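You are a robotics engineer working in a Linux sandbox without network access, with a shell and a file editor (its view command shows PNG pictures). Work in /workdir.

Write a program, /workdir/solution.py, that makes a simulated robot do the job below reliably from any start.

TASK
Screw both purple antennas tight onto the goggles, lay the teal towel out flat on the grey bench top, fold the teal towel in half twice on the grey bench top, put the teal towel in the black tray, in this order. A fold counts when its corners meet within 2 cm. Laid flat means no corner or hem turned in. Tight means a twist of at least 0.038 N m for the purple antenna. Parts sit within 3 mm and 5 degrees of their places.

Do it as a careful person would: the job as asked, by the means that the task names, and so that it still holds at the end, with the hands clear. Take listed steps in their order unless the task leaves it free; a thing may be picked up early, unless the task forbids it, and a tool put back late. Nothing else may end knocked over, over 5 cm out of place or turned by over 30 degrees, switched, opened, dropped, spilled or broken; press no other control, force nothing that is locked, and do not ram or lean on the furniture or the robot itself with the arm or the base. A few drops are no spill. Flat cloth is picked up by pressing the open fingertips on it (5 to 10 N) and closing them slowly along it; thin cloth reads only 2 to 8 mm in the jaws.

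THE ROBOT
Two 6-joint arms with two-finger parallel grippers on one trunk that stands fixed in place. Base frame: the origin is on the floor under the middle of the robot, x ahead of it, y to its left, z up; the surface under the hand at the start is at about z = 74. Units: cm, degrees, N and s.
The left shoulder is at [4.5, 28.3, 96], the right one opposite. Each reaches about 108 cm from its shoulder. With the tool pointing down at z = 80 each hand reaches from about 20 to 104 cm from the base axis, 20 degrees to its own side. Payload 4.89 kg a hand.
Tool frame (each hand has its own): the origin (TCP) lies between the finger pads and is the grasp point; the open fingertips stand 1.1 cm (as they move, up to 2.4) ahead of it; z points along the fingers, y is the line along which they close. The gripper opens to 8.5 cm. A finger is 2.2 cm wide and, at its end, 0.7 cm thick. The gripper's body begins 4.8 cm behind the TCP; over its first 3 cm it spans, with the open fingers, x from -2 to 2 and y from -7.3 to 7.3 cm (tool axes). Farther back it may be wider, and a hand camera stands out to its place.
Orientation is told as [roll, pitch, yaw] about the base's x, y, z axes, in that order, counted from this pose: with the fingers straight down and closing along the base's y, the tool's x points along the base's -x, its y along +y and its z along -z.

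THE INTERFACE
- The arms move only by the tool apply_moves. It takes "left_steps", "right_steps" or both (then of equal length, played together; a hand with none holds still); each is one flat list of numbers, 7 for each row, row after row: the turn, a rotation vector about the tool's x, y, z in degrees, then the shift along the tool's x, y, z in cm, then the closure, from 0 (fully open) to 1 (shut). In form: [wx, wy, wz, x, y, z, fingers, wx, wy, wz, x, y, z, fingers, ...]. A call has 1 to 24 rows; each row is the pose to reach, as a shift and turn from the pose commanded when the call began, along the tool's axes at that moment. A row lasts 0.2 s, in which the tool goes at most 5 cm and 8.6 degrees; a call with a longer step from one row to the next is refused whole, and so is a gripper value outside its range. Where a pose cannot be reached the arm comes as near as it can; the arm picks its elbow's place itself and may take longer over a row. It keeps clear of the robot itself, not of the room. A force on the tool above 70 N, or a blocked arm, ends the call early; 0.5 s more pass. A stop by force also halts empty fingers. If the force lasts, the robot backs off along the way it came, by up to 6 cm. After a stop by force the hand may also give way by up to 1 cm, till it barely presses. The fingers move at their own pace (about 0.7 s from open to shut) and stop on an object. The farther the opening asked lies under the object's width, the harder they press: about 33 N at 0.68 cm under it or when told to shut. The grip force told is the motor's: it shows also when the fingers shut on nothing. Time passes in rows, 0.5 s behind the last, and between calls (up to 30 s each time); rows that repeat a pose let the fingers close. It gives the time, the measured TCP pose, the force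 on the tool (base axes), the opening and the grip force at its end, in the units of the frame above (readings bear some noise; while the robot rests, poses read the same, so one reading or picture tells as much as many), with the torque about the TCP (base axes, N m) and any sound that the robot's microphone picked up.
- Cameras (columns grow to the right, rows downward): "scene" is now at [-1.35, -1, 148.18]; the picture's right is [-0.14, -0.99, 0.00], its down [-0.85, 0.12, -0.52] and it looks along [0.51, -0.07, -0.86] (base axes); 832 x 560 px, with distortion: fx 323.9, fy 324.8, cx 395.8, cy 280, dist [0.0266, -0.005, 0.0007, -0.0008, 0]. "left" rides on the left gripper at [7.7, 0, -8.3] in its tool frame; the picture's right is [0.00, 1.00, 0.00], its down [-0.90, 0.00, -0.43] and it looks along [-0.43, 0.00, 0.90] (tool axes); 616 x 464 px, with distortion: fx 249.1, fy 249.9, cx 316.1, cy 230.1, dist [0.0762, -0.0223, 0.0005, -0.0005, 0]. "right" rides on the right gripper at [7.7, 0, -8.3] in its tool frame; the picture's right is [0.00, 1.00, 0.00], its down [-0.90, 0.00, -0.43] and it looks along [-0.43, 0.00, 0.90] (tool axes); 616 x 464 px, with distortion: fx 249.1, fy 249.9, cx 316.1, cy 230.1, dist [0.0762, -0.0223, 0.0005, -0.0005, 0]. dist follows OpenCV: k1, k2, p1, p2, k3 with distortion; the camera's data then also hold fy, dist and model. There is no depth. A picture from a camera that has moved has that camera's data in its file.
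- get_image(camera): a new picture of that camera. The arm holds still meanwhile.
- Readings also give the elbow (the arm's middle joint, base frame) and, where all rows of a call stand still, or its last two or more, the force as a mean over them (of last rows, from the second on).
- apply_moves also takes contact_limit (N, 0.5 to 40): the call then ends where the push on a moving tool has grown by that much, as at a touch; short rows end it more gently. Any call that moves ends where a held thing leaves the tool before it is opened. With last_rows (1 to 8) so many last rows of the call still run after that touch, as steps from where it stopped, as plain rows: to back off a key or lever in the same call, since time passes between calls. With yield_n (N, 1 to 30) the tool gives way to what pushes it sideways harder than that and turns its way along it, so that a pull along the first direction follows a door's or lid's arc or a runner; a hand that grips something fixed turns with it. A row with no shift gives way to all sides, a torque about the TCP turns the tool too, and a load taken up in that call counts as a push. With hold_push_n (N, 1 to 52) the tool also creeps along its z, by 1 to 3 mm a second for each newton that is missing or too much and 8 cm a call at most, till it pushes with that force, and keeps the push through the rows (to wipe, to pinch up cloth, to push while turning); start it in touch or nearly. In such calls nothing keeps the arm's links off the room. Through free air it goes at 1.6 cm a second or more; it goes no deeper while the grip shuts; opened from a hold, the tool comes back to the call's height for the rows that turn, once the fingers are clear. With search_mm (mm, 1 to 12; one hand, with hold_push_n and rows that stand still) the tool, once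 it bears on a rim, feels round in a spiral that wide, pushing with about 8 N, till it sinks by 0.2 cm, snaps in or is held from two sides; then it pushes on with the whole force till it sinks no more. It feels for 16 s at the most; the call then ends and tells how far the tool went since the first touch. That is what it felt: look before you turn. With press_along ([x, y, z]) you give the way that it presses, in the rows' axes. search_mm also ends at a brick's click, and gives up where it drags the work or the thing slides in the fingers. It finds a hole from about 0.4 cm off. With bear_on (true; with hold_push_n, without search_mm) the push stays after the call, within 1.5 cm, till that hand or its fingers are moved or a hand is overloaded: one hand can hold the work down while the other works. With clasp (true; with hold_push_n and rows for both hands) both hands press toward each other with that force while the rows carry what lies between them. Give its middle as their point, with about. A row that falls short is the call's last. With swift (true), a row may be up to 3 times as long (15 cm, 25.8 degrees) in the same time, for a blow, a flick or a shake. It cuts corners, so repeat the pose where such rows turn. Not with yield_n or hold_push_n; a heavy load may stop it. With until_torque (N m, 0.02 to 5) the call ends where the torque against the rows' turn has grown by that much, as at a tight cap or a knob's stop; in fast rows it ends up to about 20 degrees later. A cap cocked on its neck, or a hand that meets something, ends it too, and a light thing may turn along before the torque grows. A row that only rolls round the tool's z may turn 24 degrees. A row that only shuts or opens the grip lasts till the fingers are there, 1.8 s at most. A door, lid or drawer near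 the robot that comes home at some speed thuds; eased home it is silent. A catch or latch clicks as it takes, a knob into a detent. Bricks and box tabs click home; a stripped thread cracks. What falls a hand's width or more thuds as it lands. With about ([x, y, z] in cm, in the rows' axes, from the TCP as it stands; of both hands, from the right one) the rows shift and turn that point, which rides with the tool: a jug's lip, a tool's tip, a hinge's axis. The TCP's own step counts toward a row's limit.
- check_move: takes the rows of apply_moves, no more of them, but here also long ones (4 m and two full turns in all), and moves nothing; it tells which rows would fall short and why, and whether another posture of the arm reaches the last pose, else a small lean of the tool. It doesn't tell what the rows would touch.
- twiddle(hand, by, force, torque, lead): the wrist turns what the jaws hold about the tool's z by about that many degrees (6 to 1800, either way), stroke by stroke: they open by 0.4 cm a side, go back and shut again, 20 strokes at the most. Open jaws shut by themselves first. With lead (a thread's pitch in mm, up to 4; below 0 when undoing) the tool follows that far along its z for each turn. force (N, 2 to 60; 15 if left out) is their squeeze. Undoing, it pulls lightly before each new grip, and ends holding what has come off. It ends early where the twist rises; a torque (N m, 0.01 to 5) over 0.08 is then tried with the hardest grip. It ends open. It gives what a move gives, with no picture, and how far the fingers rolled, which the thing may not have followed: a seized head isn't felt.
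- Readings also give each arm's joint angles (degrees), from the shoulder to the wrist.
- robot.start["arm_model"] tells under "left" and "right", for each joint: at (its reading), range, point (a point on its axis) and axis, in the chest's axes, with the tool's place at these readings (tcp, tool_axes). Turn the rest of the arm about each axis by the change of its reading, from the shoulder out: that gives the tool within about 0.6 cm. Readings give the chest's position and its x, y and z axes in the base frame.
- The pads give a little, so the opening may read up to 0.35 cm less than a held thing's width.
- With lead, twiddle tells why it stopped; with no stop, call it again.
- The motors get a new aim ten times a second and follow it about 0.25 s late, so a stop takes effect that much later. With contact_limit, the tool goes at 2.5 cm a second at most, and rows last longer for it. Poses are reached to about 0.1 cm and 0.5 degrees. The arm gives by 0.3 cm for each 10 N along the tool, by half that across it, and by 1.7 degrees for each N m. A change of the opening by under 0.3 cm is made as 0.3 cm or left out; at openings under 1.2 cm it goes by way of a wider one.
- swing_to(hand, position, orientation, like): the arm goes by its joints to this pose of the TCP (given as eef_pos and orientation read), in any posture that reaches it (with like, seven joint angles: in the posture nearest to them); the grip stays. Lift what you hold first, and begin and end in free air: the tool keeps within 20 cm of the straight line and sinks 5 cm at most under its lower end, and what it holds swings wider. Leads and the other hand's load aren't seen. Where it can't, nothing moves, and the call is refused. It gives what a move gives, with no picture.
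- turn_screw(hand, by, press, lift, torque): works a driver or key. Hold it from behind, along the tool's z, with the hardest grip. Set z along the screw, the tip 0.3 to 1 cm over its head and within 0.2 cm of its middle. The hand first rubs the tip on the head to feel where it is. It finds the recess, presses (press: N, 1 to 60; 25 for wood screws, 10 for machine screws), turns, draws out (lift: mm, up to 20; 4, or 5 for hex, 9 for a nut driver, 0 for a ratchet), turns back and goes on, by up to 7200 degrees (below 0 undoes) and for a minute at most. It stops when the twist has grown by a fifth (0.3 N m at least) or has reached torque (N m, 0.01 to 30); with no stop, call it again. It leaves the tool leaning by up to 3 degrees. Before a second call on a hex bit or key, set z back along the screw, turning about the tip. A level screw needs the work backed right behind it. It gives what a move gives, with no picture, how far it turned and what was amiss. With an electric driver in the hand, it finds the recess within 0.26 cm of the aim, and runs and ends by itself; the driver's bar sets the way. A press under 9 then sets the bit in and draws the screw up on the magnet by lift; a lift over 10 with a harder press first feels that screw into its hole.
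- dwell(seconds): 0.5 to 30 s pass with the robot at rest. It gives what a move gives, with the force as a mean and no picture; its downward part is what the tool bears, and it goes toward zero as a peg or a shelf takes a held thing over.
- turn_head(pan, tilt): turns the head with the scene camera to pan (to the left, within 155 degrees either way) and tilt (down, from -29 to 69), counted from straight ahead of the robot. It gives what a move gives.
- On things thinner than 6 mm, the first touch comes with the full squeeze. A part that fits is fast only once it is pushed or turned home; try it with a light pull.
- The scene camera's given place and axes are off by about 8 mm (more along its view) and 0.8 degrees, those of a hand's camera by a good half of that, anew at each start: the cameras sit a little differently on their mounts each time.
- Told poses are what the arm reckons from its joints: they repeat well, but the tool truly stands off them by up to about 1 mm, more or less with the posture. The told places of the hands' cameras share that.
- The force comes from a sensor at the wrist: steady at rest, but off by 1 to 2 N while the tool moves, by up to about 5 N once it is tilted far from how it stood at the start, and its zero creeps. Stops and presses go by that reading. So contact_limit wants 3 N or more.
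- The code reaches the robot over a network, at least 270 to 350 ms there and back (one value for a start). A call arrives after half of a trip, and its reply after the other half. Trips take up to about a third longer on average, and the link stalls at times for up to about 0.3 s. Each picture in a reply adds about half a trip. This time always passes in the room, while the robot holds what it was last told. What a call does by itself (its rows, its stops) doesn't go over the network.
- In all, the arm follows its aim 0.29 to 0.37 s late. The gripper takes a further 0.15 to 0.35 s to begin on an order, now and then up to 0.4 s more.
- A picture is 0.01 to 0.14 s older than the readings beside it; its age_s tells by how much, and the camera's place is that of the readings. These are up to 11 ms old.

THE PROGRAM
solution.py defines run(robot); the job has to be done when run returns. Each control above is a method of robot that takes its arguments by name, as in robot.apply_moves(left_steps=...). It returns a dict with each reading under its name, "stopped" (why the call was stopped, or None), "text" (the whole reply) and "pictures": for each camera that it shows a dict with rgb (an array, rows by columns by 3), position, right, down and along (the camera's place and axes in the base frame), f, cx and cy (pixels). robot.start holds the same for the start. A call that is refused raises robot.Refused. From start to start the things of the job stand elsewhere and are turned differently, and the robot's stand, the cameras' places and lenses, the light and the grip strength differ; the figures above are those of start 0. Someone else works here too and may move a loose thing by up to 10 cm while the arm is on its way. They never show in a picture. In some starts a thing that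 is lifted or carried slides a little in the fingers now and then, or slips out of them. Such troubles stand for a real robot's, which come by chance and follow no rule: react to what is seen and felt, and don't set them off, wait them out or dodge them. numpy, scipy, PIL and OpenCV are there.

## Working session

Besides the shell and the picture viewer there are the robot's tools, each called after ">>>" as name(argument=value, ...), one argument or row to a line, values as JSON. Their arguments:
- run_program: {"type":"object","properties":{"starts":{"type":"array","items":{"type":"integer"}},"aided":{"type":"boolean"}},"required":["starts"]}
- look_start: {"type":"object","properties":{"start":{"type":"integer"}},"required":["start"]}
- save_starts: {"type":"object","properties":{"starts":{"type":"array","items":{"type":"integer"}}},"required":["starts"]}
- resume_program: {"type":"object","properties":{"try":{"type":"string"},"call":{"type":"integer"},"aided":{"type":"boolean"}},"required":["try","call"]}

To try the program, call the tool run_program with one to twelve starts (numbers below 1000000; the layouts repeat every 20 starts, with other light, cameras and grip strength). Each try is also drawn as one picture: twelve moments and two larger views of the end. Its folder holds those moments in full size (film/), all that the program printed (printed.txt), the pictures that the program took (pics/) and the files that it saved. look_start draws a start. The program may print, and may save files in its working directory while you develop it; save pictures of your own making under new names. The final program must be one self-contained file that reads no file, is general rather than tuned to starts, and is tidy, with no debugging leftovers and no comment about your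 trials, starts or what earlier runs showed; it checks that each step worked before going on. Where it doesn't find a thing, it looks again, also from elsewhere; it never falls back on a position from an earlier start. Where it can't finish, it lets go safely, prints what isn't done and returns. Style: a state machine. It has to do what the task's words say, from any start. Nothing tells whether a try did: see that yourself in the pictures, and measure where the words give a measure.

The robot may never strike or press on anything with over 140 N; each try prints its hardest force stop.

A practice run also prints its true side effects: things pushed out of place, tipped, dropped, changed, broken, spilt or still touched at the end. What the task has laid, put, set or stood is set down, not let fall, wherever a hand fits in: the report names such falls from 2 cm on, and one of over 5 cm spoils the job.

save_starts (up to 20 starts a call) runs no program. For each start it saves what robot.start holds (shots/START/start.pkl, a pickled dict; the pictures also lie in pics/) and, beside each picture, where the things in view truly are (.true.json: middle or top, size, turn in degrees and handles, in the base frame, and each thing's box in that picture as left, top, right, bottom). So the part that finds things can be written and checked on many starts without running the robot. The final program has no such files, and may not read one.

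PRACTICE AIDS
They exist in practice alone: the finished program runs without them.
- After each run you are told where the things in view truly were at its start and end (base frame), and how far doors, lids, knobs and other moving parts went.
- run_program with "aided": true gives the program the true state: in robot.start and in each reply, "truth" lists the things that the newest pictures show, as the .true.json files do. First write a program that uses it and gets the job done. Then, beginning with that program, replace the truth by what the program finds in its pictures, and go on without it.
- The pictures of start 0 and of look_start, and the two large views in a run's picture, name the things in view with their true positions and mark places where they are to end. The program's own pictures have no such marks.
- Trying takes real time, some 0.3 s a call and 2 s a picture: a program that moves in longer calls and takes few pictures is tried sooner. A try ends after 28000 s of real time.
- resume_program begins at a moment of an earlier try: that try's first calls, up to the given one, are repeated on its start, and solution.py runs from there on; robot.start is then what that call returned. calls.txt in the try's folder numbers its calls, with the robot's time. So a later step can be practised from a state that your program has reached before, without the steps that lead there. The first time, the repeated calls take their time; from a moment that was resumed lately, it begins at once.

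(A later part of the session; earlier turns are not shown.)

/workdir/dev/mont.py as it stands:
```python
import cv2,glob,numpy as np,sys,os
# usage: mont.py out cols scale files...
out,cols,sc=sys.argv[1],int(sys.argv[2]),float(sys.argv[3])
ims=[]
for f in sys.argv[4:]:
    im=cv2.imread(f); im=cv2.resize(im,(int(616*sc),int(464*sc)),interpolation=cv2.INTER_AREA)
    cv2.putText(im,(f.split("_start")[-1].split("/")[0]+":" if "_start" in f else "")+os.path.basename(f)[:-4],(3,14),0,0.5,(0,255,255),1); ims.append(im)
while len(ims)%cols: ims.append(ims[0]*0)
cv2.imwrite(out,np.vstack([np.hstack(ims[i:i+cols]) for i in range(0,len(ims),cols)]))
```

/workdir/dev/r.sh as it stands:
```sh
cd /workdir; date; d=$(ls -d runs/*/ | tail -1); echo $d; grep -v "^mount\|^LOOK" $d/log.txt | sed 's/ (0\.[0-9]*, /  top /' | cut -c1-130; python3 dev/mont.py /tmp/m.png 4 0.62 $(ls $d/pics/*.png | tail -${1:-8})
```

```bash
/workdir/dev/r.sh
```

```text
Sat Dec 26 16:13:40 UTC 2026
runs/061_start10/
START C(0.2 0.2 0.3) D(-0.5 0.0 1.6) B(-43.1 0.6 1.1) A(-43.6 0.7 0.6) max 43.8  top 76.1) F 0.5
  press ['0.28 3.6', '0.28 5.0']
  press ['0.16 5.5', '0.23 7.5']
GRIP C(-0.1 0.0 0.3) D(-0.8 0.0 1.6) B(-40.7 0.9 4.5) A(-40.5 0.6 2.7) max 40.6  top 78.9) F 2.0
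   tips -40.1 3.0 3.1 w 0.83 0.44
   tip [-1.6 -0. ]
UNDER C(-0.0 -0.3 0.3) D(-0.7 -0.2 1.6) B(-9.3 2.7 11.9) A(-9.3 2.5 9.9) max 9.8  top 86.1) F 1.3
LAID C(0.4 -0.3 0.3) D(-0.4 -0.3 1.7) B(-3.0 1.1 3.7) A(-3.0 0.9 1.7) max 3.6  top 78.0) F 7.0
OPEN C(0.6 -0.2 0.3) D(-0.0 -0.3 1.5) B(0.9 1.3 3.7) A(0.4 1.0 3.7) max 1.8  top 77.8) F 1.5
BRUSH C(4.1 -0.2 0.3) D(3.6 -0.3 0.8) B(5.3 1.1 2.1) A(4.9 1.0 2.6) max 2.2  top 77.7) F 2.0
FOLD2 C(4.1 -0.3 0.3) D(3.6 -0.3 1.3) B(5.4 1.0 2.2) A(5.0 1.0 2.7) max 2.2  top 77.7) F 1.2
```

View /tmp/m.png

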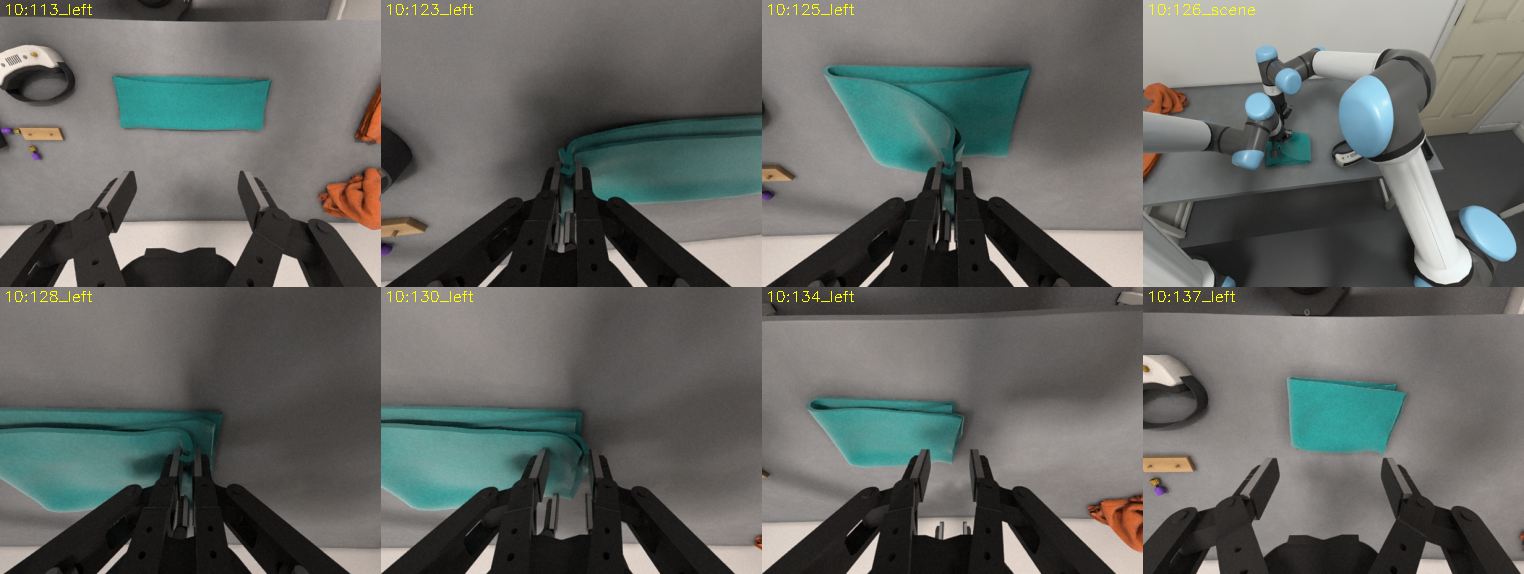

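```bash
cd /workdir && ls && ls src dev && wc -l src/* && cat dev/build.sh dev/r.sh
```

```text
__pycache__
dev
pics
runs
shots
solution.py
src
start0
v
dev:
base0.py
before_scene.py
build.sh
col.py
crop.py
e1.py
e10.py
e11.py
e12.py
e13.py
e14.py
e15.py
e16.py
e17.py
e18.py
e19.py
e2.py
e20.py
e21.py
e22.py
e23.py
e24.py
e25.py
e26.py
e27.py
e28.py
e29.py
e3.py
e30.py
e31.py
e32.py
e33.py
e34.py
e35.py
e36.py
e37.py
e38.py
e39.py
e4.py
e40.py
e41.py
e42.py
e43.py
e44.py
e5.py
e6.py
e7.py
e8.py
e9.py
f2.py
f3.py
f4.py
f_antenna_055.py
fix.py
g_towel_029.py
g_towel_032.py
g_towel_043.py
g_towel_045.py
g_towel_047.py
g_towel_052.py
g_towel_055.py
g_towel_056.py
g_towel_old.py
last.sh
lg.sh
load.py
lookpics.py
looks.py
mont.py
nth.py
pick.py
r.sh
t1.py
t10.py
t11.py
t12.py
t2.py
t3.py
t4.py
t5.py
t6.py
t7.py
t8.py
t9.py
t_mount.py
t_mount2.py
util.py

src:
a_head.py
b_view.py
c_arms.py
d_cloth.py
e_site.py
f_antenna.py
g_towel.py
h_main.py
   92 src/a_head.py
  159 src/b_view.py
  176 src/c_arms.py
  165 src/d_cloth.py
  168 src/e_site.py
  292 src/f_antenna.py
  434 src/g_towel.py
  197 src/h_main.py
 1683 total
#!/bin/bash
# build.sh experiment.py... : library + dev helpers + experiment
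cd /workdir; cat src/[a-y]_*.py dev/util.py $(for f in "$@"; do echo dev/$f; done) > solution.py; python3 -m py_compile solution.py; date
cd /workdir; date; d=$(ls -d runs/*/ | tail -1); echo $d; grep -v "^mount\|^LOOK" $d/log.txt | sed 's/ (0\.[0-9]*, /  top /' | cut -c1-130; python3 dev/mont.py /tmp/m.png 4 0.62 $(ls $d/pics/*.png | tail -${1:-8})
```

```bash
cd /workdir && cat src/a_head.py src/b_view.py src/c_arms.py
```

```text
"""Screw two antennas onto video goggles, then spread, fold and stow a towel.

Lengths are in cm, angles in degrees, forces in N; places are in the base frame.
"""
import itertools

import cv2
import numpy as np
from scipy import ndimage, optimize, spatial
from scipy.spatial.transform import Rotation

LEFT, RIGHT = "left", "right"
HANDS = (LEFT, RIGHT)
SIDE = {LEFT: 1.0, RIGHT: -1.0}
UP = np.array([0.0, 0.0, 1.0])
FINGERS_DOWN = np.diag([-1.0, 1.0, -1.0])

# The gripper.
JAW_MAX = 8.5
PAD_HALF_WIDTH = 1.1
TIP_OPEN, TIP_SHUT = 1.1, 2.4
CLEAR_ROWS = 268  # Above this row of a hand's picture the fingers hide nothing.

# The arm: from the TCP to the wrist, the wrist's two offsets, and the two long links nearly stretched.
HAND_LENGTH, WRIST_BACK, WRIST_OFFSET, ARM_SPAN = 24.2, 10.0, 13.4, 80.0
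ARM_NEAR = 30.5  # Low over the bench the wrist comes no nearer to the arm's root.

# The things of the job.
BENCH_ABOUT = 74.0
TOWEL_LONG, TOWEL_SHORT, CLOTH = 43.8, 29.4, 0.3
TRAY_LONG, TRAY_SHORT, TRAY_HEIGHT = 28.5, 21.5, 3.5
GOGGLES_LONG, GOGGLES_SHORT, GOGGLES_TOP = 17.2, 11.9, 4.2
STUD_GAP, STUD_FORWARD, STUD_TOP = 11.0, 3.4, 5.2
CAP_WIDTH, CAP_TO_NUT, CAP_OVER_FOOT, ANTENNA_LENGTH = 1.66, 2.85, 3.6, 4.6
LYING_SLOPE, SEATED_FOOT, THREAD_LEAD_MM, TIGHT_TWIST = 3.0, 4.6, 0.7, 0.055


class Setback(Exception):
    """A step did not work; the state machine decides how to go on."""


# ---------------------------------------------------------------- geometry

def wrap(angle, period=360.0):
    return (angle + period / 2) % period - period / 2


def norm(v):
    return float(np.linalg.norm(v))


def unit(v):
    return np.asarray(v, float) / max(norm(v), 1e-9)


def azimuth(v):
    return float(np.degrees(np.arctan2(v[1], v[0])))


def heading(angle):
    return np.array([np.cos(np.radians(angle)), np.sin(np.radians(angle))])


def at(xy, z):
    return np.array([xy[0], xy[1], z], float)


def raised(places, z):
    return np.concatenate([places, np.full(np.shape(places)[:-1] + (1,), z)], axis=-1)


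def turn(axis, angle):
    return Rotation.from_rotvec(unit(axis) * angle, degrees=True).as_matrix()


def attitude(yaw=0.0, tilt=0.0, toward=0.0):
    """Tool axes: turned by yaw, the fingers tilted from straight down toward an azimuth."""
    return turn(at(heading(toward - 90.0), 0.0), tilt) @ turn(UP, yaw) @ FINGERS_DOWN


def split_attitude(axes):
    """The yaw and the tilt (a level rotation vector) that make up these tool axes."""
    axis = np.cross(UP, -axes[:, 2])
    tilt = unit(axis) * np.degrees(np.arctan2(norm(axis), -axes[2, 2]))
    level = Rotation.from_rotvec(-tilt, degrees=True).as_matrix() @ axes @ FINGERS_DOWN
    return azimuth(level[:, 0]), tilt


def tip_length(opening):
    """How far the fingertips stand ahead of the TCP."""
    return TIP_SHUT - (TIP_SHUT - TIP_OPEN) * (opening / JAW_MAX) ** 2.2


# ---------------------------------------------------------------- pictures

# Each paint as a direction in the plane of (log R/G, log B/G), with the spread
# of that direction and the least strength that counts.
PAINTS = {
    "teal": (181.0, 13.0, 0.30),
    "purple": (61.0, 20.0, 0.40),
    "gold": (-77.0, 10.0, 0.38),
    "wood": (-57.0, 11.0, 0.24),
    "orange": (-40.0, 14.0, 0.50),
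}


class View:
    """A picture with its camera; mount corrects the camera's told pose."""

    def __init__(self, picture, mount=None):
        self.rgb = picture["rgb"]
        self.lens = np.array([[picture["f"], 0, picture["cx"]],
                              [0, picture.get("fy", picture["f"]), picture["cy"]], [0, 0, 1.0]])
        self.dist = np.array(picture.get("dist", np.zeros(5)), float)
        told = np.column_stack([picture["right"], picture["down"], picture["along"]])
        self.axes = Rotation.from_matrix(told).as_matrix()
        self.position = np.array(picture["position"], float)
        if mount is not None:
            self.position = self.position + self.axes @ mount[:3]
            self.axes = self.axes @ Rotation.from_rotvec(mount[3:], degrees=True).as_matrix()
        smooth = cv2.GaussianBlur(self.rgb.astype(np.float32), (0, 0), 0.8) + 6.0
        self.light = smooth.mean(axis=2)
        self.chroma = np.log(smooth[..., [0, 2]] / smooth[..., 1:2])
        grey = (np.linalg.norm(self.chroma, axis=2) < 0.25) & (self.light > 55) & (self.light < 235)
        self.grey = 120.0
        if grey.sum() > 2000:
            self.chroma -= np.median(self.chroma[grey], axis=0)
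            self.grey = float(np.median(self.light[grey]))

    def pixels(self, in_camera):
        """Pixels of points given in the camera's own axes."""
        depth = np.maximum(in_camera[..., 2], 1e-3)
        x, y = in_camera[..., 0] / depth, in_camera[..., 1] / depth
        k1, k2, p1, p2, k3 = self.dist
        r2 = np.minimum(x * x + y * y, 3.5)
        gain = 1 + r2 * (k1 + r2 * (k2 + r2 * k3))
        u = x * gain + 2 * p1 * x * y + p2 * (r2 + 2 * x * x)
        v = y * gain + 2 * p2 * x * y + p1 * (r2 + 2 * y * y)
        return np.stack([u, v], axis=-1) * np.diag(self.lens)[:2] + self.lens[:2, 2]

    def project(self, points):
        return self.pixels((np.asarray(points, float) - self.position) @ self.axes)

    def rays(self, pixels):
        flat = cv2.undistortPoints(np.array(pixels, float).reshape(-1, 1, 2), self.lens, self.dist)
        return np.column_stack([flat.reshape(-1, 2), np.ones(len(flat))]) @ self.axes.T

    def on_plane(self, pixels, z):
        """The places (x, y) at height z that these pixels show."""
        rays = self.rays(pixels)
        reach = (z - self.position[2]) / np.minimum(rays[:, 2:], -1e-3)
        return (self.position + rays * reach)[:, :2]

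    def paint(self, name):
        direction, spread, least = PAINTS[name]
        a, b = self.chroma[..., 0], self.chroma[..., 1]
        off = np.abs(wrap(np.degrees(np.arctan2(b, a)) - direction))
        return (off < spread) & (np.hypot(a, b) > least) & (self.light > 0.2 * self.grey)

    def spots(self, name, least=3, last_row=CLEAR_ROWS):
        """The middle pixel of each patch of a paint."""
        mask = cv2.morphologyEx(self.paint(name).astype(np.uint8), cv2.MORPH_CLOSE, np.ones((3, 3), np.uint8))
        contours = cv2.findContours(mask, cv2.RETR_EXTERNAL, cv2.CHAIN_APPROX_SIMPLE)[0]
        moments = [cv2.moments(cv2.convexHull(contour)) for contour in contours]
        middles = [np.array([m["m10"], m["m01"]]) / m["m00"] for m in moments if m["m00"] >= least]
        return [middle for middle in middles if middle[1] < last_row]

    def places(self, name, z):
        """Where the patches of a paint lie if they are at this height."""
        return [self.on_plane(spot, z)[0] for spot in self.spots(name)]

    def look_up(self, image, places, z):
        """The values of an image at places of this height; nan where those are out of sight."""
        pixels = self.project(raised(places, z))
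        in_sight = np.all((pixels >= 0) & (pixels < (self.light.shape[1] - 1, CLEAR_ROWS)), axis=-1)
        return np.where(in_sight, sample(image.astype(np.float32), pixels), np.nan)

    def blackness(self):
        return np.clip((0.62 - self.light / self.grey) / 0.2, 0.0, 1.0) * (np.linalg.norm(self.chroma, axis=2) < 0.3)

    def clutter(self):
        """Where something other than the bare bench shows."""
        return (np.linalg.norm(self.chroma, axis=2) > 0.2) | (self.light < 0.45 * self.grey) | (self.light > 1.45 * self.grey)


def grid(middle, half, cell):
    ticks = np.arange(-half, half + cell / 2, cell)
    return middle + np.stack(np.meshgrid(ticks, ticks, indexing="ij"), axis=-1)


def sightings(views, name):
    """The points at which the lines of sight to patches of a paint meet, one line from each of two views."""
    points = []
    for spots in itertools.product(*(view.spots(name, 25) for view in views)):
        across = [np.eye(3) - np.outer(*[unit(view.rays(spot)[0])] * 2) for view, spot in zip(views, spots)]
        point = np.linalg.solve(sum(across), sum(part @ view.position for part, view in zip(across, views)))
        if norm(across[0] @ (point - views[0].position)) < 0.6:
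            points.append(point)
    return points


def sample(image, pixels):
    """Values of an image between its pixels."""
    return ndimage.map_coordinates(image, [pixels[..., 1], pixels[..., 0]], order=1, mode="nearest")


def pad_outline(opening):
    """Points on the rims of the two open pads, with the way out of the pad, in the tool frame."""
    points, outward = [], []
    for y in (-opening / 2, opening / 2):
        for x in np.linspace(-0.75, 0.75, 10):
            points.append((x, y, TIP_OPEN))
            outward.append((0, 0, 1))
        for z in np.linspace(TIP_OPEN - 3.3, TIP_OPEN - 0.5, 10):
            points += [(-PAD_HALF_WIDTH, y, z), (PAD_HALF_WIDTH, y, z)]
            outward += [(-1, 0, 0), (1, 0, 0)]
    return np.array(points, float), np.array(outward, float)


def fit_mount(view, tcp, axes, opening):
    """The hand camera's mounting error (shift, turn) from where it sees the pads; also the fit's contrast."""
    points, outward = pad_outline(opening)
    rim = (points @ axes.T + tcp - view.position) @ view.axes
    beyond = rim + 0.01 * outward @ axes.T @ view.axes
    along = view.pixels(rim + 0.01 * np.cross(outward, (0, 1, 0)) @ axes.T @ view.axes) - view.pixels(rim)
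    normal = np.stack([-along[:, 1], along[:, 0]], axis=1) / np.linalg.norm(along, axis=1, keepdims=True)
    normal *= np.sign(np.sum(normal * (view.pixels(beyond) - view.pixels(rim)), axis=1))[:, None]

    def contrast(pixels, image, step):
        inside, outside = sample(image, pixels - step * normal), sample(image, pixels + step * normal)
        return (outside - inside) / (outside + inside)

    steps = np.arange(-1.5, 1.51, 0.1)
    shifts = np.stack(np.meshgrid(steps[3:-3], steps[3:-3], steps, indexing="ij"), axis=-1).reshape(-1, 3)
    scores = np.minimum(contrast(view.pixels(rim - shifts[:, None]), view.light, 2.5), 0.3).mean(axis=1)
    mount = np.concatenate([shifts[np.argmax(scores)], np.zeros(3)])

    def seen(m):
        return view.pixels((rim - m[:3]) @ Rotation.from_rotvec(m[3:], degrees=True).as_matrix())

    offsets = np.arange(-4.0, 4.01, 0.1)
    for _ in range(2):
        probes = seen(mount) + offsets[:, None, None] * normal
        slope = sample(view.light, probes + normal) - sample(view.light, probes - normal)
        edges = probes[np.argmax(slope, axis=0), np.arange(len(rim))]
        mount = optimize.least_squares(
            lambda m: np.concatenate([np.sum((seen(m) - edges) * normal, axis=1) / 0.3, m[3:] / (0.15, 0.15, 0.5)]),
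            mount, loss="soft_l1").x
    misfit = np.abs(np.sum((seen(mount) - edges) * normal, axis=1))
    return mount, float(np.mean(misfit < 0.8))



# ---------------------------------------------------------------- the arms

class Pose:
    """A place and attitude of a TCP, with the jaws' opening."""

    def __init__(self, position, axes, opening):
        self.position, self.axes, self.opening = np.array(position, float), axes, float(opening)

    def but(self, position=None, axes=None, opening=None, shift=(0, 0, 0)):
        return Pose((self.position if position is None else np.array(position, float)) + shift,
                    self.axes if axes is None else axes, self.opening if opening is None else opening)


class Arms:
    """Moves the two hands between poses of the base frame and takes their pictures."""

    def __init__(self, robot):
        self.robot = robot
        self.reading = robot.dwell(seconds=0.5)
        self.aim = {hand: self.measured(hand) for hand in HANDS}
        self.mount = {}
        self.root = {hand: np.array([6.0, 42.0 * SIDE[hand], 0.0]) + self.reading["chest position"] for hand in HANDS}

    def measured(self, hand, opening=None):
        axes = Rotation.from_euler("xyz", self.reading[hand + "_orientation"], degrees=True).as_matrix()
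        return Pose(self.reading[hand + "_eef_pos"], axes @ FINGERS_DOWN,
                    min(self.width(hand), JAW_MAX) if opening is None else opening)

    def width(self, hand):
        return self.reading[hand + "_gripper_width"]

    def holds(self, hand):
        return self.aim[hand].opening < 0.1 and self.width(hand) > 0.1

    def force(self, hand):
        return np.array(self.reading[hand + "_ft_force"], float)

    def yaw(self, hand):
        return split_attitude(self.aim[hand].axes)[0]

    def facing(self, hand, position):
        """The yaw at which the wrist stands in the middle of its range."""
        out = position[:2] - self.root[hand][:2]
        return azimuth(out) + SIDE[hand] * np.degrees(np.arcsin(min(1.0, WRIST_OFFSET / norm(out))))

    def wrist_turn(self, hand, position, yaw):
        return wrap(yaw - self.facing(hand, position))

    def easier_yaw(self, hand, place, yaw, later_place=None, later_turn=0.0):
        """The yaw or its opposite, whichever leaves the wrist more room here and after a later turn."""
        swing = 0.0 if later_place is None else wrap(self.facing(hand, later_place) - self.facing(hand, place))

        def strain(choice):
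            now = self.wrist_turn(hand, place, choice)
            return max(abs(now), abs(now + later_turn - swing))

        return min((yaw, yaw + 180.0), key=strain)

    def reaches(self, hand, position, axes=FINGERS_DOWN):
        wrist = position - HAND_LENGTH * axes[:, 2]
        across = at(heading(self.facing(hand, wrist) + 90.0), 0.0)
        wrist = wrist + WRIST_BACK * unit(np.cross(across, axes[:, 2])) + SIDE[hand] * WRIST_OFFSET * across
        return norm(wrist - self.root[hand]) < ARM_SPAN

    def cramped(self, hand, position, axes=FINGERS_DOWN):
        """By how much the wrist would stand too near the arm's root."""
        out = position - HAND_LENGTH * axes[:, 2] - self.root[hand]
        return ARM_NEAR - 0.4 * max(out[2] - 7.0, 0.0) - norm(out[:2])

    def upright(self, hand, position, yaw, opening):
        """A pose with the fingers down, or leaning as little as the arm's reach demands."""
        position = np.array(position, float)
        cramped = self.cramped(hand, position)
        if cramped > 0:
            tilt = np.degrees(np.arcsin(min(cramped / HAND_LENGTH, 0.8)))
            return Pose(position, attitude(yaw, tilt, azimuth(self.root[hand] - position)), opening)
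        for tilt in range(0, 65, 5):
            axes = attitude(yaw, tilt, self.facing(hand, position))
            if self.reaches(hand, position, axes):
                return Pose(position, axes, opening)
        raise Setback("a place is out of reach")

    def paths(self, goals, step, least=1):
        """Rows that lead the hands through their poses in step, the wrists staying within their range."""
        goals = {hand: goal if isinstance(goal, list) else [goal] for hand, goal in goals.items()}
        rows, last = {hand: [] for hand in goals}, dict(self.aim)
        for k in range(max(map(len, goals.values()))):
            legs, count = {}, least
            for hand, poses in goals.items():
                goal = poses[min(k, len(poses) - 1)]
                start, end = self.coordinates(hand, last[hand]), self.coordinates(hand, goal)
                legs[hand], last[hand] = (start, end - start), goal
                shift, rotation = norm((end - start)[:3]), norm((end - start)[3:6])
                only_rolls = len(goals) == 1 and norm((end - start)[:5]) < 1e-6
                count = max(count, int(np.ceil(max(shift / step, rotation / (22.0 if only_rolls else 7.6)))))
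            for hand, (start, change) in legs.items():
                for q in start + change * np.arange(1, count + 1)[:, None] / count:
                    lean = Rotation.from_rotvec([q[3], q[4], 0], degrees=True).as_matrix()
                    rows[hand].append(Pose(q[:3], lean @ attitude(q[5]), q[6] if least > 1 else last[hand].opening))
        return rows

    def coordinates(self, hand, pose):
        yaw, tilt = split_attitude(pose.axes)
        yaw = self.facing(hand, pose.position) + self.wrist_turn(hand, pose.position, yaw)
        return np.concatenate([pose.position, tilt[:2], [yaw, pose.opening]])

    def numbers(self, hand, rows):
        base, flat = self.aim[hand], []
        for row in rows:
            flat += [*Rotation.from_matrix(base.axes.T @ row.axes).as_rotvec(degrees=True),
                     *(base.axes.T @ (row.position - base.position)), np.clip(1 - row.opening / JAW_MAX, 0, 1)]
        return [float(value) for value in flat]

    def note(self, reply, hands=()):
        """Take in a reply; the named hands are aimed anew at where they stand."""
        self.reading = reply
        for hand in hands:
            self.aim[hand] = self.measured(hand, self.aim[hand].opening)
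        return reply

    def rest(self, seconds=0.5, hands=()):
        self.note(self.robot.dwell(seconds=seconds), hands)

    def miss(self, hand, pose):
        """How far the hand stands from a pose: cm, degrees."""
        now = self.measured(hand)
        return np.array([norm(now.position - pose.position),
                         np.degrees(Rotation.from_matrix(now.axes.T @ pose.axes).magnitude())])

    def play(self, rows, **options):
        """Play the hands' rows together; returns why they ended early, or None."""
        length = len(next(iter(rows.values())))
        size = int(np.ceil(length / np.ceil(length / 24)))
        for first in range(0, length, size):
            part = {hand: poses[first:first + size] for hand, poses in rows.items()}
            steps = {hand + "_steps": self.numbers(hand, poses) for hand, poses in part.items()}
            self.reading = reply = self.robot.apply_moves(**steps, **options)
            self.aim.update({hand: poses[-1] for hand, poses in part.items()})
            stopped = reply["stopped"]
            if stopped or "hold_push_n" in options:
                self.note(reply, part)
            elif any(np.any(self.miss(hand, self.aim[hand]) > (1.2, 4.0)) for hand in part):
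                self.note(reply, part)
                stopped = "the arm fell short"
            if stopped:
                log("STOP", stopped[:140], reply["text"][:0 if "left the tool" in stopped else 900].replace("\n", " | "))  # dev
                return stopped
        return None

    def move(self, goals, step=4.5):
        """Move through free air; goals maps each hand to a pose or a list of poses."""
        stopped = self.play(self.paths(goals, step))
        if stopped:
            raise Setback("a move was stopped: " + stopped)

    def touch(self, hand, depth, step=0.2):
        """Sink by this much at most; returns whether the hand met something."""
        return bool(self.play(self.paths({hand: self.aim[hand].but(shift=-depth * UP)}, step), contact_limit=3.0))

    def jaws(self, openings, rows=1, **options):
        goals = {hand: self.aim[hand].but(opening=width) for hand, width in openings.items()}
        return self.play(self.paths(goals, 1.0, least=rows), **options)

    def view(self, camera):
        return View(self.robot.get_image(camera=camera)["pictures"][camera], self.mount.get(camera))

    def calibrate(self, hand):
        """Learn how the camera sits on the open hand; returns whether the pads showed well enough."""
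        self.mount.pop(hand, None)
        self.rest()
        pose = self.measured(hand)
        self.mount[hand], agreement = fit_mount(self.view(hand), pose.position, pose.axes, self.width(hand))
        log("mount", hand, self.mount[hand].round(2), agreement)  # dev
        return agreement > 0.35
```

```bash
cd /workdir && cat src/d_cloth.py src/e_site.py
```

```text
# ---------------------------------------------------------------- seeing the towel

class Corner:
    """A tip of the towel's outline, with the way into the cloth."""

    def __init__(self, tip, inward, angle=90.0):
        self.tip, self.inward, self.angle = np.array(tip, float), unit(inward), angle


class Towel:
    """What one picture shows of the towel as it lies at a height."""

    SPACING = 0.1

    def __init__(self, view, z):
        self.view, self.z = view, z
        paint = cv2.morphologyEx(view.paint("teal").astype(np.uint8), cv2.MORPH_CLOSE, np.ones((3, 3), np.uint8))
        paint = cv2.GaussianBlur(cv2.morphologyEx(paint, cv2.MORPH_OPEN, np.ones((3, 3), np.uint8)) * 255, (0, 0), 0.9)
        fine = cv2.resize(paint, None, fx=3, fy=3, interpolation=cv2.INTER_LINEAR) > 175
        contours = cv2.findContours(fine.astype(np.uint8), cv2.RETR_EXTERNAL, cv2.CHAIN_APPROX_NONE)[0]
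        contours = [c for c in contours if cv2.contourArea(c) > 2000]
        if not contours:
            raise Setback("the towel is not in view")
        pixels = (max(contours, key=cv2.contourArea)[:, 0] - 1.0) / 3
        self.whole = bool(np.all(pixels > 2) and np.all(pixels < np.array(paint.shape[::-1]) - 3))
        ring = view.on_plane(pixels, z)
        self.area = cv2.contourArea(ring.astype(np.float32), oriented=True)
        if self.area < 0:
            ring, self.area = ring[::-1], -self.area
        ring = ndimage.gaussian_filter1d(ring, 2.0, axis=0, mode="wrap")
        arc = np.concatenate([[0], np.cumsum(np.minimum(np.linalg.norm(np.diff(ring, axis=0), axis=1), 2.0))])
        even = np.arange(0, arc[-1], self.SPACING)
        self.ring = np.column_stack([np.interp(even, arc, ring[:, 0]), np.interp(even, arc, ring[:, 1])])
        self.middle = (self.ring.min(axis=0) + self.ring.max(axis=0)) / 2

    @classmethod
    def seen(cls, view, z):
        """The towel in this view, or None."""
        try:
            return cls(view, z)
        except Setback:
            return None

    def distance(self, points):
        """How far points lie from the outline."""
        return spatial.cKDTree(self.ring).query(points)[0]

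    def corners(self, chord=4.0):
        """The outline's outward corners."""
        count = int(chord / self.SPACING)
        ahead, behind = np.roll(self.ring, -count, axis=0) - self.ring, np.roll(self.ring, count, axis=0) - self.ring
        first = np.degrees(np.arctan2(ahead[:, 1], ahead[:, 0]))
        angle = (np.degrees(np.arctan2(behind[:, 1], behind[:, 0])) - first) % 360
        sharpest = angle == ndimage.minimum_filter1d(angle, 2 * count + 1, mode="wrap")
        return [Corner(self.ring[k], heading(first[k] + angle[k] / 2), angle[k])
                for k in np.flatnonzero(sharpest & (angle < 135))]

    def corner_near(self, expected, within=3.0):
        """The tip that points the same way as an expected corner and lies near it."""
        offsets = self.ring - expected.tip
        near = offsets[np.linalg.norm(offsets, axis=1) < within + 3.0]
        if len(near) > 20:
            across = heading(azimuth(expected.inward) + 90)
            depth = near @ expected.inward
            cap = near[depth < depth.min() + 1.2] @ across
            tip = expected.tip + depth.min() * expected.inward + (cap.min() + cap.max()) / 2 * across
            if norm(tip - expected.tip) < within and np.ptp(cap) < 7.0:
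                return Corner(tip, expected.inward, expected.angle)
        raise Setback("a corner of the towel is not where it was")

    def frame(self):
        """The corners, anticlockwise, of the four straight sides that fit the outline best."""
        box = cv2.boxPoints(cv2.minAreaRect(self.ring.astype(np.float32))).astype(float)
        if cv2.contourArea(box.astype(np.float32), oriented=True) < 0:
            box = box[::-1]
        lines = []
        for start, end in zip(box, np.roll(box, -1, axis=0)):
            along, inward = unit(end - start), heading(azimuth(end - start) + 90)
            run, depth = (self.ring - start) @ along / norm(end - start), (self.ring - start) @ inward
            side = (run > 0.15) & (run < 0.85) & (depth < 4.0)
            slope, gap = np.polyfit(run[side], depth[side], 1) if side.sum() > 20 else (0.0, 0.0)
            lines.append((start + gap * inward, end - start + slope * inward))
        return np.array([p + u * np.linalg.solve(np.column_stack([u, -v]), q - p)[0]
                         for (p, u), (q, v) in zip(lines[-1:] + lines[:-1], lines)])

    def misfit(self, frame):
        """How far the outline strays from a frame at the worst, corners included."""
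        border = frame.astype(np.float32)
        stray = max(abs(cv2.pointPolygonTest(border, tuple(map(float, p)), True)) for p in self.ring[::5])
        return max(stray, self.distance(frame).max() - 0.3)

    def shade(self, places):
        """How much darker the cloth is at these places than around them."""
        brightness = np.log(self.view.light)
        return sample(ndimage.gaussian_filter(brightness, 4.0) - brightness, self.view.project(raised(places, self.z)))

    def hem_shows(self, start, end):
        """The share of a line along which a hem shows, as the outline or as a shadow on cloth below."""
        line = start + np.linspace(0.1, 0.9, 40)[:, None] * (end - start)
        strip = line[:, None] + np.linspace(-2.8, 2.8, 29)[:, None] * heading(azimuth(end - start) + 90)
        inside = self.distance(strip) > 0.8
        return float(np.mean(((self.shade(strip) * inside).max(axis=1) > 0.03) | (self.distance(line) < 1.6)))

    def creased(self, frame, margin=2.2):
        """The area within a frame, away from its sides, that the shadows of hems and creases cover."""
        first, second = frame[1] - frame[0], frame[3] - frame[0]
        a, b = np.meshgrid(*(np.arange(margin, norm(side) - margin, 0.25) / norm(side) for side in (first, second)))
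        places = frame[0] + a[..., None] * first + b[..., None] * second
        places += (a * b)[..., None] * (frame[2] - frame[1] - second)
        return float(np.sum(self.shade(places) > 0.04)) * 0.25 ** 2

    def lies_as(self, short, long, slack):
        """Whether the outline is that of a smooth rectangle of this size."""
        frame = self.frame()
        sides = np.sort(sides_of(frame))
        return bool(np.all(np.abs(sides - (short, short, long, long)) < 2 * slack) and self.misfit(frame) < slack)

    def lies_flat(self):
        return (self.lies_as(TOWEL_SHORT, TOWEL_LONG, 1.55) and self.area > 0.95 * TOWEL_SHORT * TOWEL_LONG
                and self.creased(self.frame()) < 4.0)

    def soundest_hem(self):
        """Of a nearly open towel, the corners of the long side that is least cut short."""
        frame = self.frame()
        corners = [corner_of(frame, k) for k in range(4)]
        for corner in corners:
            corner.tip = self.ring[np.argmin(self.ring @ corner.inward)]
        gaps = np.maximum(self.distance(frame), 1.3)
        k = min(range(4), key=lambda k: max(gaps[k], gaps[(k + 1) % 4])
                + 0.5 * abs(norm(corners[k].tip - corners[(k + 1) % 4].tip) - TOWEL_LONG))
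        return corners[k], corners[(k + 1) % 4]

    def long_hems(self):
        """Pairs of corners that a long hem joins, the cloth to the left of the way from first to second."""
        corners, hems = self.corners(), []
        for first, second in itertools.permutations(corners, 2):
            way = azimuth(second.tip - first.tip)
            leans = wrap(azimuth(first.inward) - way), wrap(way + 180 - azimuth(second.inward))
            fits = abs(norm(second.tip - first.tip) - TOWEL_LONG) < 3.5 and all(-5 < lean < 75 for lean in leans)
            if fits and any(c.angle > 75 and abs(lean - c.angle / 2) < 14 for c, lean in zip((first, second), leans)):
                hems.append((self.hem_shows(first.tip, second.tip), first, second))
        return sorted(hems, key=lambda hem: -hem[0])

    def hem_to_lay_by(self, trust_folds):
        """The corners of a long hem by which the towel can be laid flat, or None."""
        if self.area > 0.85 * TOWEL_SHORT * TOWEL_LONG:
            return self.soundest_hem()
        hems = [hem for hem in self.long_hems() if hem[0] > 0.6 and trust_folds]
        return max(hems, key=lambda hem: hem[0] - 0.01 * (abs(hem[1].angle - 90) + abs(hem[2].angle - 90)))[1:] if hems else None


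def sides_of(frame):
    return np.linalg.norm(np.roll(frame, -1, axis=0) - frame, axis=1)


def corner_of(frame, k):
    return Corner(frame[k % 4], unit(frame[(k + 1) % 4] - frame[k % 4]) + unit(frame[(k - 1) % 4] - frame[k % 4]))


def right_end(frame, length):
    """The index of the frame's corner that begins its right-hand end, an end between sides of this length."""
    ends = [k for k in range(4) if abs(sides_of(frame)[k - 1] - length) < 3.5]
    return min(ends, key=lambda k: frame[k, 1] + frame[(k + 1) % 4, 1])


# ---------------------------------------------------------------- seeing the bench and what stands on it

def share(values):
    """The mean of values, of which those out of sight count as nought."""
    return float(np.mean(np.nan_to_num(values)))


class Goggles:
    """The goggles, known by their two studs; bare holds those that bear no antenna."""

    def __init__(self, studs, bare):
        self.studs, self.bare = studs, bare
        self.along = unit(studs[1] - studs[0])
        self.forward = heading(azimuth(self.along) - 90.0)
        self.middle = (studs[0] + studs[1]) / 2 - STUD_FORWARD * self.forward

    def outline(self, angles=np.arange(0, 360, 9), margin=0.0):
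        angles = np.radians(angles)[:, None]
        return (self.middle + (GOGGLES_LONG / 2 + margin) * np.cos(angles) * self.along
                + (GOGGLES_SHORT / 2 + margin) * np.sin(angles) * self.forward)


def find_goggles(view, z):
    """Two studs, bare or capped, that stand on white with a black strap behind them."""
    capped = view.places("purple", z + SEATED_FOOT + CAP_OVER_FOOT - 0.2)
    bare = [place for place in view.places("gold", z + STUD_TOP - 0.5) if all(norm(place - c) > 1.6 for c in capped)]
    ring = np.array([heading(angle) for angle in range(0, 360, 20)])
    on_white = [(place, is_bare) for places, is_bare in ((bare, True), (capped, False)) for place in places
                if share(view.look_up(view.light > 1.2 * view.grey, place + 1.3 * ring, z + GOGGLES_TOP)) > 0.4]
    black, best, least = view.blackness(), None, 0.45
    for pair in itertools.permutations(on_white, 2):
        if abs(norm(pair[0][0] - pair[1][0]) - STUD_GAP) < 1.2:
            goggles = Goggles([place for place, _ in pair], [place for place, is_bare in pair if is_bare])
            strap = np.array([goggles.outline(np.arange(215, 326, 5), margin) for margin in np.arange(-1.6, 0.7, 0.25)])
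            merit = share(np.nan_to_num(view.look_up(black, strap, z + 2.5)).max(axis=0))
            if merit > least:
                best, least = goggles, merit
    return best


def tray_rim(middle, bearing, margin=0.0):
    """Points along the four sides of the tray's rim."""
    run = np.linspace(-0.9, 0.9, 25)[:, None]
    along, across = (TRAY_LONG / 2 + margin) * heading(bearing), (TRAY_SHORT / 2 + margin) * heading(bearing + 90.0)
    return middle + np.array([along + run * across, across + run * along, -along + run * across, -across + run * along])


def find_tray(view, z):
    """The middle and the bearing of the black rectangle that the tray's rim draws."""
    cell, black = 0.5, view.blackness()
    places = grid(view.position[:2] + (8.0, 0.0), 50.0, cell)
    plan = np.nan_to_num(view.look_up(black, places, z + TRAY_HEIGHT)).astype(np.float32)
    guesses = []
    for bearing in range(-90, 90, 3):
        kernel = np.zeros((91, 91), np.float32)
        for margin, weight in ((-0.2, 0.01), (0.9, -0.006)):
            np.add.at(kernel, tuple(np.round(tray_rim(0.0, bearing, margin).reshape(-1, 2).T / cell).astype(int) + 45), weight)
        fit = cv2.filter2D(plan, -1, kernel, borderType=cv2.BORDER_CONSTANT)
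        guesses.append((fit.max(), *places.reshape(-1, 2)[fit.argmax()], bearing))
    _, *middle, bearing = max(guesses)
    sides = sorted(map(share, view.look_up(black, tray_rim(middle, bearing, -0.2), z + TRAY_HEIGHT)))
    return (np.array(middle), float(bearing)) if sides[1] > 0.55 and max(guesses)[0] > 0.33 else None


def find_front(view, z, behind):
    """The x, short of a place on the bench, at which the floor gives way to the lighter top all along."""
    places = grid(behind + (-34.0, 18.0), 32.0, 0.25)
    plan = view.look_up(np.log(view.light), places, z)
    steps = np.median(np.nan_to_num(plan[4:] - plan[:-4]), axis=1)
    k = int(np.argmax(ndimage.uniform_filter1d(steps, 3)))
    return float(places[k + 2, 0, 0]) if steps[k] > 0.12 else None


def find_paint(view, name, z):
    """The places that a large thing of this paint covers."""
    places = grid(view.position[:2], 60.0, 0.5)
    return places[ndimage.binary_opening(view.look_up(view.paint(name), places, z + 1.8) > 0.5, np.ones((4, 4)))]


def find_caps(view, z, goggles):
    """The places of the antennas that are not on the goggles."""
    return [view.on_plane(spot, z + CAP_WIDTH / 2)[0] for spot in view.spots("purple", 20)
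            if all(norm(view.on_plane(spot, z + SEATED_FOOT + CAP_OVER_FOOT)[0] - stud) > 1.6 for stud in goggles.studs)]


class Site:
    """Finds the bench and the things that stand on it, and the lane that they leave for the towel."""

    LOOKOUTS = ((37, -20), (52, -40), (66, -25), (42, 0), (42, -55), (62, -55), (62, 0), (80, -25), (32, -15))

    def __init__(self, arms):
        self.arms, self.z = arms, BENCH_ABOUT
        self.parking = {LEFT: (42.0, 50.0), RIGHT: (45.0, -28.0)}

    def views(self, near=None, height=33.0):
        """The right hand's pictures, first of a likely place, then from one lookout after the other."""
        arms = self.arms
        for place in ([] if near is None else [near]) + list(self.LOOKOUTS):
            pose = arms.upright(RIGHT, at(place, self.z + height), 0.0, 0.0 if arms.holds(RIGHT) else JAW_MAX)
            risen = arms.aim[RIGHT].but(at(arms.aim[RIGHT].position, max(arms.aim[RIGHT].position[2], self.z + 14.0)))
            arms.move({RIGHT: [risen, pose]})
            yield arms.view(RIGHT)

    def search(self, what, find, near=None, height=33.0):
        for view in self.views(near, height):
            found = find(view)
            if found is not None:
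                return found
        raise Setback(what + " cannot be seen")

    def survey(self):
        goggles = front = tray = None
        wood = teal = np.zeros((0, 2))
        caps = []
        for count, view in enumerate(self.views()):
            goggles, tray = goggles or find_goggles(view, self.z), tray or find_tray(view, self.z)
            if goggles:
                front = front or find_front(view, self.z, goggles.middle)
                wood = max(wood, [place for place in find_paint(view, "wood", self.z) if norm(place - goggles.middle) < 40.0], key=len)
                teal = max(teal, find_paint(view, "teal", self.z), key=len)
                caps = max(caps, find_caps(view, self.z, goggles), key=len)
            if goggles and front and tray and (count > 1 or len(wood) > 100 and len(caps) >= len(goggles.bare)):
                break
        else:
            raise Setback("the goggles, the tray or the bench's edge cannot be seen")
        self.goggles, self.front, (self.tray, self.tray_heading) = goggles, front, tray
        self.wood, self.teal, self.caps = wood, teal, caps
        self.near = max(front + 3.5, 37.0)
        self.right = self.obstacles()[:, 1].max() + 10.0
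        self.parking[RIGHT] = (45.0, min(-28.0, self.right - 35.0))

    def find_tray_again(self):
        """Look at the tray from right above it."""
        self.tray, self.tray_heading = self.search("the tray", lambda view: find_tray(view, self.z), self.tray - (1.0, 0.0))

    def in_tray(self, places):
        inside = np.abs((places - self.tray) @ np.array([heading(self.tray_heading), heading(self.tray_heading + 90.0)]).T)
        return bool(np.all(inside < (TRAY_LONG / 2 + 0.5, TRAY_SHORT / 2 + 0.5)))

    def obstacles(self):
        return np.vstack([self.goggles.outline(), *self.wood, *tray_rim(self.tray, self.tray_heading)])

    def clearance(self, place):
        return float(np.linalg.norm(self.obstacles() - place, axis=1).min())

    def free_spot(self):
        """A place behind the other things at which the right hand has room to lean to either side."""
        others = np.vstack([self.obstacles(), self.teal, *self.caps])
        spots = [np.array([self.front + depth, self.tray[1] + aside]) for depth in range(36, 56, 2) for aside in range(0, 26, 2)]
        spots = [spot for spot in spots if self.arms.reaches(RIGHT, at(spot + (3.0, 0.0), self.z + 16.0))]
        if not spots:
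            raise Setback("no free place of the bench is within reach")
        return max(spots, key=lambda spot: min(np.linalg.norm(others - spot, axis=1).min(), 10.0)
                   - 0.05 * norm(spot - self.goggles.middle))

    def feel_top(self, place):
        """Learn the bench's height by touching it."""
        arms = self.arms
        above = arms.upright(RIGHT, at(place, self.z + 14.0), 0.0, 0.0)
        arms.move({RIGHT: [above, above.but(at(place, self.z + TIP_SHUT + 2.0))]})
        touched = arms.touch(RIGHT, 4.0)
        z = arms.measured(RIGHT).position[2] - TIP_SHUT
        arms.move({RIGHT: above})
        if not touched:
            raise Setback("the bench's top was not felt")
        self.z = z
```

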